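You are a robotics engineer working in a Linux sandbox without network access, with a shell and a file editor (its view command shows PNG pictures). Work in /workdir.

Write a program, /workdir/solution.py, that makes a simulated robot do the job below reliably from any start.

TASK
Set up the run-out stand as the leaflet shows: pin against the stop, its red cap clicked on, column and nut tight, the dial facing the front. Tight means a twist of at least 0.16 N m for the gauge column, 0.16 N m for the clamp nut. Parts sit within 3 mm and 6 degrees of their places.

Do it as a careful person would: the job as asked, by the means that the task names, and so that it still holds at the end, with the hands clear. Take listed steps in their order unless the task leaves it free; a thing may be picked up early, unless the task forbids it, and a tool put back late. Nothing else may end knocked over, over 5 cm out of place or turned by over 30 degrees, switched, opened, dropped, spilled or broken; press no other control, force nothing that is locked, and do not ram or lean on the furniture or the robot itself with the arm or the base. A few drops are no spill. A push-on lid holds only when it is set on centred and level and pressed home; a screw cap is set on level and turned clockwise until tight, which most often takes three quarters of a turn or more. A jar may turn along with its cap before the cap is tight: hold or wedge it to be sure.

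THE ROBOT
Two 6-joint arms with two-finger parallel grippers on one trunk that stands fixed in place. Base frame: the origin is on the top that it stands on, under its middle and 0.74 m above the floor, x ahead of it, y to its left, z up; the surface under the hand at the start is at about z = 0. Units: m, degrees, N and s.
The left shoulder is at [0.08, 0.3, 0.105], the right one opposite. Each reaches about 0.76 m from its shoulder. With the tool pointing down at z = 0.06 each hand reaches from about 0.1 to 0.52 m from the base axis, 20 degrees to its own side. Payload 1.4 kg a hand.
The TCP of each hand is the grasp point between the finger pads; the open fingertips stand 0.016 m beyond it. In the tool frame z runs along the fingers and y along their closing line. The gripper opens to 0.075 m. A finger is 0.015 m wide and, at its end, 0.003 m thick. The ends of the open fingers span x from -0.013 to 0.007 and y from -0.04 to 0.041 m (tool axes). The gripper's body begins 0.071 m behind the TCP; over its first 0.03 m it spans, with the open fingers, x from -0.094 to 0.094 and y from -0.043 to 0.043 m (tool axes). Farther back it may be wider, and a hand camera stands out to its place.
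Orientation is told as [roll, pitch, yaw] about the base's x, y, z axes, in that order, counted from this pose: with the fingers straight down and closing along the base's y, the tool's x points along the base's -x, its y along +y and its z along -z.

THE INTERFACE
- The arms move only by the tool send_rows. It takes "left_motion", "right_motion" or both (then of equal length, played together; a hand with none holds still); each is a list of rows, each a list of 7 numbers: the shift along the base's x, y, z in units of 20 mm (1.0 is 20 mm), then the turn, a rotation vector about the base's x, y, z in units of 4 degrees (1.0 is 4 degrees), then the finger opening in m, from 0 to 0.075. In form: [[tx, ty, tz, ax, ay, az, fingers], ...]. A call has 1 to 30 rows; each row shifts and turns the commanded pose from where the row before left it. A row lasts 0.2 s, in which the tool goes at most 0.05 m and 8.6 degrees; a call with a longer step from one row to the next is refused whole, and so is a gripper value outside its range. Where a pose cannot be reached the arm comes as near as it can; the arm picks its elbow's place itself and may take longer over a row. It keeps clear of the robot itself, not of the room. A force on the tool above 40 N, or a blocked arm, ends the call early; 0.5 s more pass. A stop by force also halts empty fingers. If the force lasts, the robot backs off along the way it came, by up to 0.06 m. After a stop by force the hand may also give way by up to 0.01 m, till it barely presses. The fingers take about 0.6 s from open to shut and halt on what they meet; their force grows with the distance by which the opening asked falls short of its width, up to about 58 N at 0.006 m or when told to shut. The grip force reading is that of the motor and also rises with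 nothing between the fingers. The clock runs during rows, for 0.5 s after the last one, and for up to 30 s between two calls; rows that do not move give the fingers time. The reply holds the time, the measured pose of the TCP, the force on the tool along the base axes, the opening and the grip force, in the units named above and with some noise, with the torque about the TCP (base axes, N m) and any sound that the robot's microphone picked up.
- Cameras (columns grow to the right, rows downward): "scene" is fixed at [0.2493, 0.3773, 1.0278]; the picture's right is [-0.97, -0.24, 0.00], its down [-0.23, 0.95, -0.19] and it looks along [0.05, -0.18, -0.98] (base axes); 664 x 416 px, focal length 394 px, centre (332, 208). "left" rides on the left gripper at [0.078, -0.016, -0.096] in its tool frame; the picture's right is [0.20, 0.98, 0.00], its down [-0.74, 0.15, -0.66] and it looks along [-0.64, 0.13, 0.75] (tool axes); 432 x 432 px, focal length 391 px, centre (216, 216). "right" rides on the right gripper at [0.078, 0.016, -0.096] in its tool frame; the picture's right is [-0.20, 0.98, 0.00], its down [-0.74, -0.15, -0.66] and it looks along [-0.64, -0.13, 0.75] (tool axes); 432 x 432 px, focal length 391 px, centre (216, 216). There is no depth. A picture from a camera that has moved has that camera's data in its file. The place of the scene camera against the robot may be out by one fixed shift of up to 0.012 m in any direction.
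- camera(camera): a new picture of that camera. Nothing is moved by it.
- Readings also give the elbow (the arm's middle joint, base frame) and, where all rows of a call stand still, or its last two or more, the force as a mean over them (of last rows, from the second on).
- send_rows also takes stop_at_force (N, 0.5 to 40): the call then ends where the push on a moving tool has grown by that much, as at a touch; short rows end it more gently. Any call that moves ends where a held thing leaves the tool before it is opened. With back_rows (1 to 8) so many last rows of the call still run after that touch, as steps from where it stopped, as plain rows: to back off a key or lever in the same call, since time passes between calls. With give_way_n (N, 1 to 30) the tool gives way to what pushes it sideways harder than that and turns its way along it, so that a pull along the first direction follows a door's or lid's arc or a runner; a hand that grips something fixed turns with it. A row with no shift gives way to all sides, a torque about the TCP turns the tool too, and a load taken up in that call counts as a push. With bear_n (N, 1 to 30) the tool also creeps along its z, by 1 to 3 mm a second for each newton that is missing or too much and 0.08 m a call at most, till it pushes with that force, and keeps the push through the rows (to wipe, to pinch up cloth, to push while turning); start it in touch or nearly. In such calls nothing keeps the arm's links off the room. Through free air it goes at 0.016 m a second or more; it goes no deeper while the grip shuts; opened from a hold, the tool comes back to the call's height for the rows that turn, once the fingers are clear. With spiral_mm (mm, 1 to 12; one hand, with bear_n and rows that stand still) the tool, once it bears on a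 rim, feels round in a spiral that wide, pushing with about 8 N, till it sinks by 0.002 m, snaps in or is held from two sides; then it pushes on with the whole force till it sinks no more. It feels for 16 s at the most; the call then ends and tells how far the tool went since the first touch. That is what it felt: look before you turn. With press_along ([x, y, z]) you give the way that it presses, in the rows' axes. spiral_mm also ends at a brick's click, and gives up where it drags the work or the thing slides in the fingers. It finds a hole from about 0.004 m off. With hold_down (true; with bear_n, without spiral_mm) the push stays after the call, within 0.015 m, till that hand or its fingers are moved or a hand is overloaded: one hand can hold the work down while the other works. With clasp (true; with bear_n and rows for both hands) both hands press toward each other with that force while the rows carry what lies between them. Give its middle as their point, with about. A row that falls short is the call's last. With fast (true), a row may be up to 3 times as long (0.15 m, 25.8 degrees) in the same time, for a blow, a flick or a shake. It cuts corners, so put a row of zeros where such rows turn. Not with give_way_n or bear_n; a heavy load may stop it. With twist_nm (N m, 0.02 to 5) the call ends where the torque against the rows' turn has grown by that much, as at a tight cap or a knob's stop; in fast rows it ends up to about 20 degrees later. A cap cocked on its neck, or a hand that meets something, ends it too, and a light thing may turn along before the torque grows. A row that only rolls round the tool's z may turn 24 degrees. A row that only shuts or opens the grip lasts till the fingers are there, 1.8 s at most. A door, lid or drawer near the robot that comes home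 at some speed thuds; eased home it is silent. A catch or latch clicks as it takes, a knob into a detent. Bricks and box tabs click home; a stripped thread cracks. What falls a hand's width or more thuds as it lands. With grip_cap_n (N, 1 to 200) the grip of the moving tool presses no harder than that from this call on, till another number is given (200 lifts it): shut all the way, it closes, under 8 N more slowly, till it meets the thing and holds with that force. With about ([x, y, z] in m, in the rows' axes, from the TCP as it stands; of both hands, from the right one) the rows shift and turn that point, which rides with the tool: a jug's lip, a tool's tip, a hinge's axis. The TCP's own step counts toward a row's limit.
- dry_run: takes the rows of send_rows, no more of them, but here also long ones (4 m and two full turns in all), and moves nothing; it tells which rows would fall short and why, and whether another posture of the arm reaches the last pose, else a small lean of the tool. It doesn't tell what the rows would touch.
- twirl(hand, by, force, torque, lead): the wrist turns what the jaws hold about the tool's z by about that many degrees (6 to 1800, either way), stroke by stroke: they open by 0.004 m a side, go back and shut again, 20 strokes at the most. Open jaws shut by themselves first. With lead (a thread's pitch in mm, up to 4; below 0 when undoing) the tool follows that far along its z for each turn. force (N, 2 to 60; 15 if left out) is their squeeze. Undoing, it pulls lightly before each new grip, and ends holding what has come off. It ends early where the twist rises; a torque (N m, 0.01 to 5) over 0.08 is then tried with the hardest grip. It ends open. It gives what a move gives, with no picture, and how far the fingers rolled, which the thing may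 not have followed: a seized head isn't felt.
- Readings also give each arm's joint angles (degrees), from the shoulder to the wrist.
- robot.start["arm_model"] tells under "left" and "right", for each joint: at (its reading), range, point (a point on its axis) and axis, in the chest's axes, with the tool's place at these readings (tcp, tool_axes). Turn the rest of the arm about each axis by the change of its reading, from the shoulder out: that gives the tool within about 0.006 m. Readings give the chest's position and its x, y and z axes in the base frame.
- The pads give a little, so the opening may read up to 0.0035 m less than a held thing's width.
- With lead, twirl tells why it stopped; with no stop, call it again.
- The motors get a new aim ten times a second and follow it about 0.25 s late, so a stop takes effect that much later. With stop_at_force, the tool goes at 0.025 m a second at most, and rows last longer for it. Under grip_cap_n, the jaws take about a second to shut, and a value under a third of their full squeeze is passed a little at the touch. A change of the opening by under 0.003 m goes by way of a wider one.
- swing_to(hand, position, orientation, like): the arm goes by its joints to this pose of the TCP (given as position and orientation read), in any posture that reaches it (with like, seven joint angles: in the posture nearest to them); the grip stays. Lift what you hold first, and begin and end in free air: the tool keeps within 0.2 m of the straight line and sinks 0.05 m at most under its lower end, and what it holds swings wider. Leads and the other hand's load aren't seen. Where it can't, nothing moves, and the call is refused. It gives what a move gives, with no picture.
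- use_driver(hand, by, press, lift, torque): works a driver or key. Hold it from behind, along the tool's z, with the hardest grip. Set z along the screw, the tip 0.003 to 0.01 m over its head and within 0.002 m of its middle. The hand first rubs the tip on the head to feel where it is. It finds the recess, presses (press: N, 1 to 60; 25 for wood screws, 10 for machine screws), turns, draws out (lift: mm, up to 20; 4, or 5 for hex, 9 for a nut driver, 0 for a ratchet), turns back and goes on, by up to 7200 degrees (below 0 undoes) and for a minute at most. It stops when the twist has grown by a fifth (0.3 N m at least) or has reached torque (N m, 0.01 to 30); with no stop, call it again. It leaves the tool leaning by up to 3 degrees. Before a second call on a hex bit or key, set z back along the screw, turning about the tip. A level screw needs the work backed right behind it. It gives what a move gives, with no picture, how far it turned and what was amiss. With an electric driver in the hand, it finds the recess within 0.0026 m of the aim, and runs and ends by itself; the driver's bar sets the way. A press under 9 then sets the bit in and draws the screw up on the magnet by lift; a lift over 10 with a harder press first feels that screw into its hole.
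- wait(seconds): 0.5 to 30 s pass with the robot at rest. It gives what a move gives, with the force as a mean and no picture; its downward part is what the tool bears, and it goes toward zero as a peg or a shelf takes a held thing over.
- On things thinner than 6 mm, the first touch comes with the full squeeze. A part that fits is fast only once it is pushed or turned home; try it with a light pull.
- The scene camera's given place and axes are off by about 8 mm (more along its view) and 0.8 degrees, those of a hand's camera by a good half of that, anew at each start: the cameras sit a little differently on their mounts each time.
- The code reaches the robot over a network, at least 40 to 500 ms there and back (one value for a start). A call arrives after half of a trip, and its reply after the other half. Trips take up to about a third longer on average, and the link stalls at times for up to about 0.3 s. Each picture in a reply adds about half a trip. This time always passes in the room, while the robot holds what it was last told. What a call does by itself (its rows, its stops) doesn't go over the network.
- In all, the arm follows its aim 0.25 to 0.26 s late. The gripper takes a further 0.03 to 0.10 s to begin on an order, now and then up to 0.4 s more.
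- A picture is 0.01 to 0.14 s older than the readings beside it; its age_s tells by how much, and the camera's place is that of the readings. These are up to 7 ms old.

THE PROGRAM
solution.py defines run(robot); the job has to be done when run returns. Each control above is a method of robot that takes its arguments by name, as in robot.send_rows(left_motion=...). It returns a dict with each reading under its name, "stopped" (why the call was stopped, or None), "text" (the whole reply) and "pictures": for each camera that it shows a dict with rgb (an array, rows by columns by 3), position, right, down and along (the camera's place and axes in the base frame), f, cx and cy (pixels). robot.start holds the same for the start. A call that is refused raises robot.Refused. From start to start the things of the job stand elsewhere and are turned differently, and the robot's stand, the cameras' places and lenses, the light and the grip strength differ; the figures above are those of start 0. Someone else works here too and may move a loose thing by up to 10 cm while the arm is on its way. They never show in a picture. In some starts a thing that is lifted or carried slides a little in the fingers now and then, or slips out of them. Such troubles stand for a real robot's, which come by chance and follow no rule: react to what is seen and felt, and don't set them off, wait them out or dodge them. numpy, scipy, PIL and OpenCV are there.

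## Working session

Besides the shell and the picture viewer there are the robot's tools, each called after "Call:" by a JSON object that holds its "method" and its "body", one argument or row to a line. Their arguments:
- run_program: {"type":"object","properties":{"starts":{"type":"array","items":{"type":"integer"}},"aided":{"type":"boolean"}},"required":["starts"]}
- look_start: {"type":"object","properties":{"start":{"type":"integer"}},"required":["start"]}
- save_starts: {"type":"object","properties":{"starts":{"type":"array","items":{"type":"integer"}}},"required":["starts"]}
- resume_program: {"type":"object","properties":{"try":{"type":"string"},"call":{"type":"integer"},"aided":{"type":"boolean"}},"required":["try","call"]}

Start 0 reads:
time: 0.0
left_position: [0.3998, 0.2969, 0.1305]
left_orientation: [-0.4, -0.5, 0.4]
left_contact_force: [0.4, -0.5, 0.0]
left_moment: [-0.01, -0.01, 0.02]
left_finger_gap: 0.0748
left_grip_force: 0.0
left_joint angles: [0.2, 24.8, 0.0, 73.0, 81.8, 89.6, 0.7]
left_elbow: [0.1917, 0.2982, 0.3436]
right_position: [0.3897, -0.2191, 0.1308]
right_orientation: [0.4, -0.4, 0.6]
right_contact_force: [-0.8, -0.6, 0.2]
right_moment: [0.02, -0.02, 0.01]
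right_finger_gap: 0.0749
right_grip_force: 0.0
right_joint angles: [12.1, 24.5, 0.0, 73.3, 81.7, 89.6, 11.5]
right_elbow: [0.1844, -0.2718, 0.3443]
chest position: [-0.0, 0.0001, 0.1049]
chest axes: [[1.0, 0.0, 0.0], [0.0, 1.0, 0.0], [0.0, 0.0, 1.0]]
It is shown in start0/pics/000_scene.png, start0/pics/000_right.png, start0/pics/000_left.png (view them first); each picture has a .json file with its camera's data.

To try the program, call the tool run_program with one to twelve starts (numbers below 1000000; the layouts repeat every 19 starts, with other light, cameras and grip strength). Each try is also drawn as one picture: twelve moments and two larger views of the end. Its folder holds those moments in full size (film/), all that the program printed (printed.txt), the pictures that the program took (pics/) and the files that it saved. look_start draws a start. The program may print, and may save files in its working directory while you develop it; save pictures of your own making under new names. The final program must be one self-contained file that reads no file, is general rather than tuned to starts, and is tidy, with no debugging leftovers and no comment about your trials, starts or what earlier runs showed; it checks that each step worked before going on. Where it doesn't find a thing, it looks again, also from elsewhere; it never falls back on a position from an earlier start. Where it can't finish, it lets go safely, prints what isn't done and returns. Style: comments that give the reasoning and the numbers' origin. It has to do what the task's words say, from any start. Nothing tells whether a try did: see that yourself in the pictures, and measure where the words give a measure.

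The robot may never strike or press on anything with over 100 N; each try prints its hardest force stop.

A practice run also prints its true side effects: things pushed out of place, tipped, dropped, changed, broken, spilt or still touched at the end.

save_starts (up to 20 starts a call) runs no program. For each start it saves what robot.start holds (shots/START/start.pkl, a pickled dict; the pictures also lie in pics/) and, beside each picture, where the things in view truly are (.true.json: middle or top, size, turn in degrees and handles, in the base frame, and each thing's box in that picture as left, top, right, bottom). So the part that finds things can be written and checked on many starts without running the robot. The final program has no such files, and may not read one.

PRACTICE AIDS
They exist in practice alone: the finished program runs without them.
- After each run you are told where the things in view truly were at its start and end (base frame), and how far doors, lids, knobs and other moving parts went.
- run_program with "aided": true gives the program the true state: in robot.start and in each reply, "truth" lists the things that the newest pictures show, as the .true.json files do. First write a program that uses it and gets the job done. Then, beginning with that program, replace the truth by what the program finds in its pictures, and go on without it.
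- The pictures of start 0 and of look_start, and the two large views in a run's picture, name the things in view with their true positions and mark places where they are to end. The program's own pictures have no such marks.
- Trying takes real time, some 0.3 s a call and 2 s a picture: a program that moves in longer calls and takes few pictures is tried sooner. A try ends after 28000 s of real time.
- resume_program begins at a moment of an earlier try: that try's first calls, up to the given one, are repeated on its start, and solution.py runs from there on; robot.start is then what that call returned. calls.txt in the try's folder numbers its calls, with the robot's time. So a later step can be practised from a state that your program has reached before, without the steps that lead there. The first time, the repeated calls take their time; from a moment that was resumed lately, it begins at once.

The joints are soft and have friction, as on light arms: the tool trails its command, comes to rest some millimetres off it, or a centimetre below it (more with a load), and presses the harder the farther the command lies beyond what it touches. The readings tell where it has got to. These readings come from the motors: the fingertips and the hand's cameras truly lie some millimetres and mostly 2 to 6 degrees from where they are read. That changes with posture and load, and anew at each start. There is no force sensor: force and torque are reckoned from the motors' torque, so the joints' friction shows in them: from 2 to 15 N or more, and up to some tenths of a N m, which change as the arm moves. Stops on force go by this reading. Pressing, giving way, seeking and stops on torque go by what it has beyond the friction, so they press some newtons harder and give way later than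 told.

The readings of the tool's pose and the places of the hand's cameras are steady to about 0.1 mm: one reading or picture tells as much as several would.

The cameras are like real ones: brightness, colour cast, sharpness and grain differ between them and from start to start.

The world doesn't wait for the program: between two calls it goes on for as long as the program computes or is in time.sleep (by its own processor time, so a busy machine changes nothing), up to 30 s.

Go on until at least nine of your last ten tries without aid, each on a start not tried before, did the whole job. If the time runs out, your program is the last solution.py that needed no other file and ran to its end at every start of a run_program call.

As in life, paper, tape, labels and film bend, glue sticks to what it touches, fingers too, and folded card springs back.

```bash
cd /workdir; ls -laR . | head -50; cat start0/pics/*.json; nproc; free -g
```

```text
.:
total 16
drwxr-xr-x  4 agent agent 4096 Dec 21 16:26 .
drwxr-xr-x 22 root  root  4096 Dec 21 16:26 ..
drwxr-xr-x  2 agent agent 4096 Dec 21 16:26 pics
drwxr-xr-x  3 agent agent 4096 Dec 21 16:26 start0

./pics:
total 8
drwxr-xr-x 2 agent agent 4096 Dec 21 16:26 .
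drwxr-xr-x 4 agent agent 4096 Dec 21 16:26 ..

./start0:
total 12
drwxr-xr-x 3 agent agent 4096 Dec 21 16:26 .
drwxr-xr-x 4 agent agent 4096 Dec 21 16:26 ..
drwxr-xr-x 2 agent agent 4096 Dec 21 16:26 pics

./start0/pics:
total 780
drwxr-xr-x 2 agent agent   4096 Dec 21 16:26 .
drwxr-xr-x 3 agent agent   4096 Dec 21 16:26 ..
-rw-r--r-- 1 agent agent    197 Jan  1  1970 000_left.json
-rw-r--r-- 1 agent agent 214408 Jan  1  1970 000_left.png
-rw-r--r-- 1 agent agent    200 Jan  1  1970 000_right.json
-rw-r--r-- 1 agent agent 184103 Jan  1  1970 000_right.png
-rw-r--r-- 1 agent agent    198 Jan  1  1970 000_scene.json
-rw-r--r-- 1 agent agent 375443 Jan  1  1970 000_scene.png
{"position": [0.3208, 0.2808, 0.2262], "right": [-0.2114, 0.9774, -0.0081], "down": [0.733, 0.164, 0.6601], "along": [0.6466, 0.1336, -0.7511], "f": 390.6, "cx": 216.0, "cy": 216.0, "age_s": 0.091}{"position": [0.3106, -0.2035, 0.2256], "right": [0.1916, 0.9815, 0.0089], "down": [0.7375, -0.1499, 0.6586], "along": [0.6477, -0.1197, -0.7525], "f": 390.6, "cx": 216.0, "cy": 216.0, "age_s": 0.107}{"position": [0.2493, 0.3773, 1.0278], "right": [-0.971, -0.2391, 0.0], "down": [-0.2348, 0.9533, -0.1901], "along": [0.0455, -0.1846, -0.9818], "f": 394.2, "cx": 332.0, "cy": 208.0, "age_s": 0.107}2
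               total        used        free      shared  buff/cache   available
Mem:               3           0           3           0           0           3
Swap:              0           0           0
```

View /workdir/start0/pics/000_scene.png

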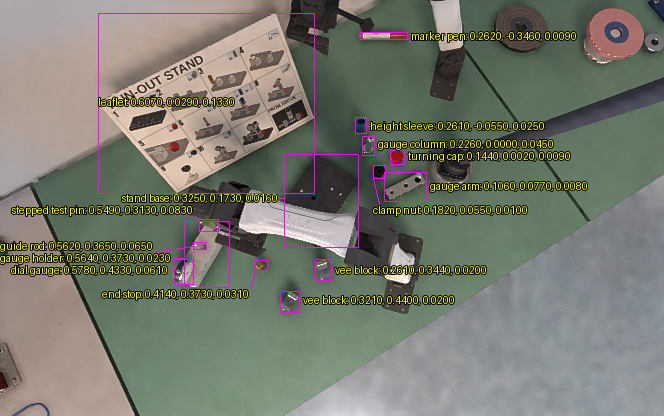

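View /workdir/start0/pics/000_right.png

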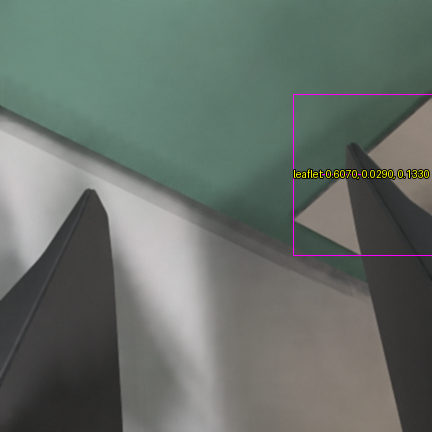

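View /workdir/start0/pics/000_left.png

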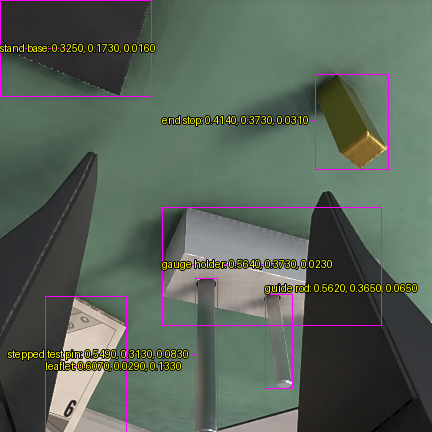

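Call:
{"method": "save_starts", "body": {
  "starts": [0,1,2,3,4,5,6,7,8,9,10,11,12,13,14,15,16,17,18]
}}

```text
shots/0: start.pkl, pics/000_scene.true.json, pics/000_right.true.json, pics/000_left.true.json
shots/1: start.pkl, pics/000_scene.true.json, pics/000_right.true.json, pics/000_left.true.json
shots/2: start.pkl, pics/000_scene.true.json, pics/000_right.true.json, pics/000_left.true.json
shots/3: start.pkl, pics/000_scene.true.json, pics/000_right.true.json, pics/000_left.true.json
shots/4: start.pkl, pics/000_scene.true.json, pics/000_right.true.json, pics/000_left.true.json
shots/5: start.pkl, pics/000_scene.true.json, pics/000_right.true.json, pics/000_left.true.json
shots/6: start.pkl, pics/000_scene.true.json, pics/000_right.true.json, pics/000_left.true.json
shots/7: start.pkl, pics/000_scene.true.json, pics/000_right.true.json, pics/000_left.true.json
shots/8: start.pkl, pics/000_scene.true.json, pics/000_right.true.json, pics/000_left.true.json
shots/9: start.pkl, pics/000_scene.true.json, pics/000_right.true.json, pics/000_left.true.json
shots/10: start.pkl, pics/000_scene.true.json, pics/000_right.true.json, pics/000_left.true.json
shots/11: start.pkl, pics/000_scene.true.json, pics/000_right.true.json, pics/000_left.true.json
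shots/12: start.pkl, pics/000_scene.true.json, pics/000_right.true.json, pics/000_left.true.json
shots/13: start.pkl, pics/000_scene.true.json, pics/000_right.true.json, pics/000_left.true.json
shots/14: start.pkl, pics/000_scene.true.json, pics/000_right.true.json, pics/000_left.true.json
shots/15: start.pkl, pics/000_scene.true.json, pics/000_right.true.json, pics/000_left.true.json
shots/16: start.pkl, pics/000_scene.true.json, pics/000_right.true.json, pics/000_left.true.json
shots/17: start.pkl, pics/000_scene.true.json, pics/000_right.true.json, pics/000_left.true.json
shots/18: start.pkl, pics/000_scene.true.json, pics/000_right.true.json, pics/000_left.true.json
```

```bash
cd /workdir; ls -la shots/0 shots/0/pics; cat shots/0/pics/000_scene.true.json; python3 -c "
import pickle
d=pickle.load(open('shots/0/start.pkl','rb'))
for k,v in d.items():
    if k!='pictures': print(k, ':', v)
"; python3 --version; pip list 2>/dev/null
```

```text
shots/0:
total 1920
drwxr-xr-x  3 agent agent    4096 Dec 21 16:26 .
drwxr-xr-x 21 agent agent    4096 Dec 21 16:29 ..
drwxr-xr-x  2 agent agent    4096 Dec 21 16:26 pics
-rw-r--r--  1 agent agent 1953070 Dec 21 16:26 start.pkl

shots/0/pics:
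total 796
drwxr-xr-x 2 agent agent   4096 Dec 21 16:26 .
drwxr-xr-x 3 agent agent   4096 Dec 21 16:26 ..
-rw-r--r-- 1 agent agent    197 Jan  1  1970 000_left.json
-rw-r--r-- 1 agent agent 213965 Jan  1  1970 000_left.png
-rw-r--r-- 1 agent agent   2312 Jan  1  1970 000_left.true.json
-rw-r--r-- 1 agent agent    200 Jan  1  1970 000_right.json
-rw-r--r-- 1 agent agent 195434 Jan  1  1970 000_right.png
-rw-r--r-- 1 agent agent   2173 Jan  1  1970 000_right.true.json
-rw-r--r-- 1 agent agent    198 Jan  1  1970 000_scene.json
-rw-r--r-- 1 agent agent 365339 Jan  1  1970 000_scene.png
-rw-r--r-- 1 agent agent   2576 Jan  1  1970 000_scene.true.json
{"time_s": 0.0, "things": [{"name": "stand base", "centre": [0.325, 0.173, 0.016], "size": [0.208, 0.132, 0.031], "yaw": -108.0, "tilt": 0, "foot_top_z": [0.0, 0.031], "box": [284, 154, 358, 247]}, {"name": "vee block", "centre": [0.261, 0.344, 0.02], "size": [0.026, 0.044, 0.04], "yaw": -147.0, "tilt": 0, "foot_top_z": [0.0, 0.04], "box": [315, 259, 331, 280]}, {"name": "vee block", "centre": [0.321, 0.44, 0.02], "size": [0.026, 0.044, 0.04], "yaw": -16.0, "tilt": 0, "foot_top_z": [0.0, 0.04], "box": [280, 291, 299, 312]}, {"name": "end stop", "centre": [0.414, 0.373, 0.031], "size": [0.016, 0.016, 0.062], "yaw": -122.0, "tilt": 0, "foot_top_z": [0.0, 0.062], "box": [255, 260, 267, 271]}, {"name": "stepped test pin", "centre": [0.549, 0.313, 0.083], "size": [0.012, 0.012, 0.15], "yaw": -104.0, "tilt": 0, "foot_top_z": [0.008, 0.158], "box": [199, 219, 218, 231]}, {"name": "guide rod", "centre": [0.562, 0.365, 0.065], "size": [0.01, 0.01, 0.094], "yaw": -104.0, "tilt": 0, "foot_top_z": [0.018, 0.112], "box": [193, 242, 206, 249]}, {"name": "height sleeve", "centre": [0.261, -0.055, 0.025], "size": [0.024, 0.024, 0.051], "yaw": -171.0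, "tilt": 0, "foot_top_z": [0.0, 0.051], "box": [355, 117, 366, 133]}, {"name": "gauge arm", "centre": [0.106, 0.077, 0.008], "size": [0.03, 0.108, 0.016], "yaw": 132.0, "tilt": 0, "foot_top_z": [0.0, 0.016], "box": [384, 172, 426, 201]}, {"name": "dial gauge", "centre": [0.578, 0.433, 0.061], "size": [0.056, 0.02, 0.109], "yaw": -92.0, "tilt": 0, "foot_top_z": [0.006, 0.115], "box": [174, 259, 193, 284]}, {"name": "turning cap", "centre": [0.144, 0.002, 0.009], "size": [0.036, 0.036, 0.017], "yaw": -136.0, "tilt": 0, "foot_top_z": [0.0, 0.017], "box": [390, 150, 404, 164]}, {"name": "gauge column", "centre": [0.226, 0.0, 0.045], "size": [0.028, 0.028, 0.09], "yaw": -128.0, "tilt": 0, "foot_top_z": [0.0, 0.09], "box": [362, 136, 374, 155]}, {"name": "clamp nut", "centre": [0.182, 0.055, 0.01], "size": [0.032, 0.032, 0.02], "yaw": -149.0, "tilt": 0, "foot_top_z": [0.0, 0.02], "box": [373, 165, 385, 178]}, {"name": "gauge holder", "centre": [0.564, 0.373, 0.023], "size": [0.176, 0.054, 0.046], "yaw": -104.0, "tilt": 0, "foot_top_z": [0.0, 0.046], "box": [184, 221, 229, 287]}, {"name": "marker pen", "centre": [0.262, -0.346, 0.009], "size": [0.135, 0.02, 0.018], "yaw": -165.0, "tilt": 0, "foot_top_z": [0.0, 0.018], "box": [360, 32, 407, 39]}, {"name": "leaflet", "centre": [0.607, 0.029, 0.133], "size": [0.42, 0.193, 0.265], "yaw": -135.0, "tilt": 0, "foot_top_z": [0.0, 0.265], "box": [98, 13, 314, 193]}]}stopped : None
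text : time: 0.0
left_position: [0.3998, 0.2969, 0.1305]
left_orientation: [-0.4, -0.5, 0.4]
left_contact_force: [0.4, -0.5, 0.0]
left_moment: [-0.01, -0.01, 0.02]
left_finger_gap: 0.0748
left_grip_force: 0.0
left_joint angles: [0.2, 24.8, 0.0, 73.0, 81.8, 89.6, 0.7]
left_elbow: [0.1917, 0.2982, 0.3436]
right_position: [0.3897, -0.2191, 0.1308]
right_orientation: [0.4, -0.4, 0.6]
right_contact_force: [-0.8, -0.6, 0.2]
right_moment: [0.02, -0.02, 0.01]
right_finger_gap: 0.0749
right_grip_force: 0.0
right_joint angles: [12.1, 24.5, 0.0, 73.3, 81.7, 89.6, 11.5]
right_elbow: [0.1844, -0.2718, 0.3443]
chest position: [-0.0, 0.0001, 0.1049]
chest axes: [[1.0, 0.0, 0.0], [0.0, 1.0, 0.0], [0.0, 0.0, 1.0]]
time : 0.0
left_position : [0.3998, 0.2969, 0.1305]
left_orientation : [-0.4, -0.5, 0.4]
left_contact_force : [0.4, -0.5, 0.0]
left_moment : [-0.01, -0.01, 0.02]
left_finger_gap : 0.0748
left_grip_force : 0.0
left_joint angles : [0.2, 24.8, 0.0, 73.0, 81.8, 89.6, 0.7]
left_elbow : [0.1917, 0.2982, 0.3436]
right_position : [0.3897, -0.2191, 0.1308]
right_orientation : [0.4, -0.4, 0.6]
right_contact_force : [-0.8, -0.6, 0.2]
right_moment : [0.02, -0.02, 0.01]
right_finger_gap : 0.0749
right_grip_force : 0.0
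right_joint angles : [12.1, 24.5, 0.0, 73.3, 81.7, 89.6, 11.5]
right_elbow : [0.1844, -0.2718, 0.3443]
chest position : [-0.0, 0.0001, 0.1049]
chest axes : [[1.0, 0.0, 0.0], [0.0, 1.0, 0.0], [0.0, 0.0, 1.0]]
arm_model : {'left': {'at': [0.24, 24.78, 0.0, 72.97, 81.76, 89.57, 0.68], 'range': [[-148.0, 173.0], [-88.0, 118.0], [0.0, 0.0], [2.0, 175.0], [-88.0, 88.0], [2.0, 178.0], [-118.0, 118.0]], 'point': [[0.06, 0.3, -0.0409], [0.08, 0.2999, 0.0], [0.08, 0.2999, 0.0], [0.1907, 0.2994, 0.2397], [0.4415, 0.2984, 0.2661], [0.4816, 0.2982, 0.1925], [0.4424, 0.2981, 0.1568]], 'axis': [[0.0, 0.0, -1.0], [0.0042, 1.0, 0.0], [0.0, 0.0, 0.0], [0.0042, 1.0, 0.0], [0.0042, 1.0, 0.0], [1.0, -0.0042, 0.0086], [-0.0086, 0.0076, 0.9999]], 'slides': [False, False, False, False, False, False, False], 'tcp': [0.3996, 0.2968, 0.0255], 'tool_axes': [[-0.9999, -0.0077, -0.0085], [-0.0076, 0.9999, -0.0076], [0.0086, -0.0076, -0.9999]]}, 'right': {'at': [12.14, 24.52, 0.0, 73.29, 81.73, 89.64, 11.53], 'range': [[-148.0, 173.0], [-88.0, 118.0], [0.0, 0.0], [2.0, 175.0], [-88.0, 88.0], [2.0, 178.0], [-118.0, 118.0]], 'point': [[0.06, -0.3, -0.0409], [0.0795, -0.2958, 0.0], [0.0795, -0.2958, 0.0], [0.1867, -0.2727, 0.2402], [0.4319, -0.22, 0.2664], [0.4711, -0.2116, 0.1927], [0.4327, -0.2196, 0.1571]], 'axis': [[0.0, 0.0, 1.0], [-0.2103, 0.9776, 0.0], [0.0, 0.0, 0.0], [-0.2103, 0.9776, 0.0], [-0.2103, 0.9776, 0.0], [-0.9776, -0.2102, -0.0081], [0.0065, 0.0079, -0.9999]], 'slides': [False, False, False, False, False, False, False], 'tcp': [0.3896, -0.219, 0.0258], 'tool_axes': [[-0.9999, -0.0106, -0.0066], [-0.0106, 0.9999, 0.0078], [0.0065, 0.0079, -0.9999]]}}
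Python 3.13.15
```

View /workdir/shots/0/pics/000_scene.png

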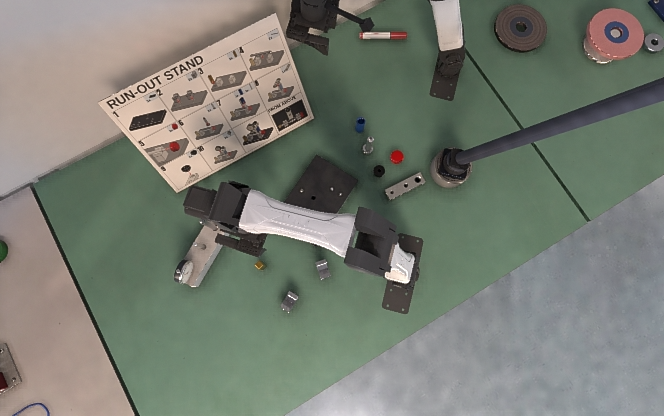

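```bash
cd /workdir; mkdir -p tmp; python3 -c "
from PIL import Image
import numpy as np
for g in range(4):
    W=Image.new('RGB',(664*2,416*3))
    for i in range(6):
        s=g*6+i
        if s>18: break
        im=Image.open(f'shots/{s}/pics/000_scene.png'); W.paste(im,((i%2)*664,(i//2)*416))
    W.save(f'tmp/sc{g}.png')
"
python3 - <<'E'
import json
for s in range(19):
    d=json.load(open(f'/workdir/shots/{s}/pics/000_scene.true.json'))
    print('--',s, json.load(open(f'/workdir/shots/{s}/pics/000_scene.json'))['position'])
    if s<6:
      for t in d['things']:
        print('  ',t['name'],t['centre'],t['size'],t['yaw'],t['tilt'])
E
```

```text
-- 0 [0.2493, 0.3773, 1.0278]
   stand base [0.325, 0.173, 0.016] [0.208, 0.132, 0.031] -108.0 0
   vee block [0.261, 0.344, 0.02] [0.026, 0.044, 0.04] -147.0 0
   vee block [0.321, 0.44, 0.02] [0.026, 0.044, 0.04] -16.0 0
   end stop [0.414, 0.373, 0.031] [0.016, 0.016, 0.062] -122.0 0
   stepped test pin [0.549, 0.313, 0.083] [0.012, 0.012, 0.15] -104.0 0
   guide rod [0.562, 0.365, 0.065] [0.01, 0.01, 0.094] -104.0 0
   height sleeve [0.261, -0.055, 0.025] [0.024, 0.024, 0.051] -171.0 0
   gauge arm [0.106, 0.077, 0.008] [0.03, 0.108, 0.016] 132.0 0
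   dial gauge [0.578, 0.433, 0.061] [0.056, 0.02, 0.109] -92.0 0
   turning cap [0.144, 0.002, 0.009] [0.036, 0.036, 0.017] -136.0 0
   gauge column [0.226, 0.0, 0.045] [0.028, 0.028, 0.09] -128.0 0
   clamp nut [0.182, 0.055, 0.01] [0.032, 0.032, 0.02] -149.0 0
   gauge holder [0.564, 0.373, 0.023] [0.176, 0.054, 0.046] -104.0 0
   marker pen [0.262, -0.346, 0.009] [0.135, 0.02, 0.018] -165.0 0
   leaflet [0.607, 0.029, 0.133] [0.42, 0.193, 0.265] -135.0 0
-- 1 [0.1366, 0.4852, 1.0708]
   stand base [0.304, 0.226, 0.016] [0.208, 0.132, 0.031] -132.0 0
   vee block [0.438, 0.302, 0.02] [0.026, 0.044, 0.04] -143.0 0
   vee block [0.29, 0.451, 0.02] [0.026, 0.044, 0.04] -84.0 0
   end stop [0.417, 0.392, 0.031] [0.016, 0.016, 0.062] -128.0 0
   stepped test pin [0.523, 0.309, 0.083] [0.012, 0.012, 0.15] -135.0 0
   guide rod [0.561, 0.347, 0.065] [0.01, 0.01, 0.094] -135.0 0
   height sleeve [0.241, -0.025, 0.025] [0.024, 0.024, 0.051] -153.0 0
   gauge arm [0.031, 0.122, 0.008] [0.03, 0.108, 0.016] 100.0 0
   dial gauge [0.611, 0.396, 0.061] [0.056, 0.02, 0.109] -123.0 0
   turning cap [0.116, 0.044, 0.009] [0.036, 0.036, 0.017] -108.0 0
   gauge column [0.311, 0.04, 0.045] [0.028, 0.028, 0.09] -113.0 0
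   clamp nut [0.164, 0.109, 0.01] [0.032, 0.032, 0.02] -122.0 0
   marker pen [0.262, -0.346, 0.009] [0.135, 0.02, 0.018] -165.0 0
   leaflet [0.509, -0.039, 0.133] [0.42, 0.193, 0.265] -130.0 0
-- 2 [0.7237, 0.8541, 0.7174]
   stand base [0.321, 0.173, 0.016] [0.208, 0.132, 0.031] -112.0 0
   vee block [0.295, 0.39, 0.02] [0.026, 0.044, 0.04] -127.0 0
   vee block [0.341, 0.502, 0.02] [0.026, 0.044, 0.04] -85.0 0
   end stop [0.427, 0.51, 0.031] [0.016, 0.016, 0.062] -93.0 0
   stepped test pin [0.563, 0.254, 0.083] [0.012, 0.012, 0.15] -125.0 0
   guide rod [0.594, 0.298, 0.065] [0.01, 0.01, 0.094] -125.0 0
   height sleeve [0.114, 0.053, 0.025] [0.024, 0.024, 0.051] -108.0 0
   gauge arm [0.128, 0.182, 0.008] [0.03, 0.108, 0.016] 127.0 0
   dial gauge [0.634, 0.355, 0.061] [0.056, 0.02, 0.109] -113.0 0
   turning cap [0.053, 0.107, 0.009] [0.036, 0.036, 0.017] -169.0 0
   clamp nut [0.159, 0.108, 0.01] [0.032, 0.032, 0.02] -159.0 0
   marker pen [0.262, -0.346, 0.009] [0.135, 0.02, 0.018] -165.0 0
   gauge holder [0.599, 0.304, 0.023] [0.176, 0.054, 0.046] -125.0 0
   leaflet [0.583, 0.024, 0.133] [0.42, 0.193, 0.265] -141.0 0
-- 3 [-0.115, 0.2566, 1.3855]
   stand base [0.289, 0.195, 0.016] [0.208, 0.132, 0.031] -125.0 0
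   vee block [0.429, 0.274, 0.02] [0.026, 0.044, 0.04] -160.0 0
   vee block [0.425, 0.417, 0.02] [0.026, 0.044, 0.04] -39.0 0
   end stop [0.43, 0.537, 0.031] [0.016, 0.016, 0.062] -159.0 0
   stepped test pin [0.467, 0.15, 0.083] [0.012, 0.012, 0.15] -124.0 0
   guide rod [0.497, 0.195, 0.065] [0.01, 0.01, 0.094] -124.0 0
   height sleeve [0.339, -0.036, 0.025] [0.024, 0.024, 0.051] -122.0 0
   gauge arm [0.074, 0.136, 0.008] [0.03, 0.108, 0.016] 105.0 0
   dial gauge [0.536, 0.253, 0.061] [0.056, 0.02, 0.109] -112.0 0
   turning cap [0.217, -0.037, 0.009] [0.036, 0.036, 0.017] -152.0 0
   gauge column [0.381, 0.006, 0.045] [0.028, 0.028, 0.09] -119.0 0
   clamp nut [0.222, 0.041, 0.01] [0.032, 0.032, 0.02] -145.0 0
   marker pen [0.262, -0.346, 0.009] [0.135, 0.02, 0.018] -165.0 0
   gauge holder [0.502, 0.201, 0.023] [0.176, 0.054, 0.046] -124.0 0
   leaflet [0.562, -0.004, 0.133] [0.42, 0.193, 0.265] -133.0 0
-- 4 [0.1267, 0.33, 1.0632]
   stand base [0.321, 0.165, 0.016] [0.208, 0.132, 0.031] -128.0 0
   vee block [0.281, 0.332, 0.02] [0.026, 0.044, 0.04] -121.0 0
   vee block [0.391, 0.454, 0.02] [0.026, 0.044, 0.04] -89.0 0
   end stop [0.327, 0.469, 0.031] [0.016, 0.016, 0.062] -139.0 0
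   stepped test pin [0.489, 0.29, 0.083] [0.012, 0.012, 0.15] -128.0 0
   guide rod [0.522, 0.333, 0.065] [0.01, 0.01, 0.094] -128.0 0
   height sleeve [0.249, -0.042, 0.025] [0.024, 0.024, 0.051] -105.0 0
   gauge arm [0.1, 0.095, 0.008] [0.03, 0.108, 0.016] 161.0 0
   dial gauge [0.564, 0.389, 0.061] [0.056, 0.02, 0.109] -116.0 0
   turning cap [0.137, -0.024, 0.009] [0.036, 0.036, 0.017] -145.0 0
   gauge column [0.347, -0.008, 0.045] [0.028, 0.028, 0.09] -114.0 0
   clamp nut [0.22, 0.041, 0.01] [0.032, 0.032, 0.02] -124.0 0
   marker pen [0.262, -0.346, 0.009] [0.135, 0.02, 0.018] -165.0 0
   leaflet [0.583, 0.031, 0.133] [0.42, 0.193, 0.265] -133.0 0
   gauge holder [0.526, 0.34, 0.023] [0.176, 0.054, 0.046] -128.0 0
-- 5 [0.6326, 1.1115, 0.8988]
   stand base [0.29, 0.202, 0.016] [0.208, 0.132, 0.031] -147.0 0
   vee block [0.287, 0.384, 0.02] [0.026, 0.044, 0.04] -120.0 0
   vee block [0.462, 0.384, 0.02] [0.026, 0.044, 0.04] -15.0 0
   end stop [0.528, 0.363, 0.031] [0.016, 0.016, 0.062] -129.0 0
   stepped test pin [0.522, 0.225, 0.083] [0.012, 0.012, 0.15] -144.0 0
   guide rod [0.566, 0.257, 0.065] [0.01, 0.01, 0.094] -144.0 0
   height sleeve [0.312, -0.07, 0.025] [0.024, 0.024, 0.051] -104.0 0
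   gauge arm [0.09, 0.109, 0.008] [0.03, 0.108, 0.016] 121.0 0
   dial gauge [0.622, 0.298, 0.061] [0.056, 0.02, 0.109] -132.0 0
   turning cap [0.171, -0.033, 0.009] [0.036, 0.036, 0.017] -168.0 0
   gauge column [0.287, -0.019, 0.045] [0.028, 0.028, 0.09] -143.0 0
   clamp nut [0.191, 0.064, 0.01] [0.032, 0.032, 0.02] -167.0 0
   marker pen [0.262, -0.346, 0.009] [0.135, 0.02, 0.018] -165.0 0
   gauge holder [0.572, 0.262, 0.023] [0.176, 0.054, 0.046] -144.0 0
   leaflet [0.58, 0.002, 0.133] [0.42, 0.193, 0.265] -137.0 0
-- 6 [-0.554, -0.3616, 0.9064]
-- 7 [0.2906, 0.5033, 1.0154]
-- 8 [0.0713, 0.4078, 1.0285]
-- 9 [0.2241, 0.6032, 1.0198]
-- 10 [0.1307, -0.4585, 1.3703]
-- 11 [0.2225, 0.4628, 1.0538]
-- 12 [0.4352, 0.9413, 0.6467]
-- 13 [0.1702, 0.3845, 1.0221]
-- 14 [0.0019, -0.3893, 1.4051]
-- 15 [0.4837, -0.8698, 0.6932]
-- 16 [0.0036, 0.633, 1.3507]
-- 17 [0.2567, 0.3767, 1.0334]
-- 18 [0.1996, 0.6337, 1.3476]
```

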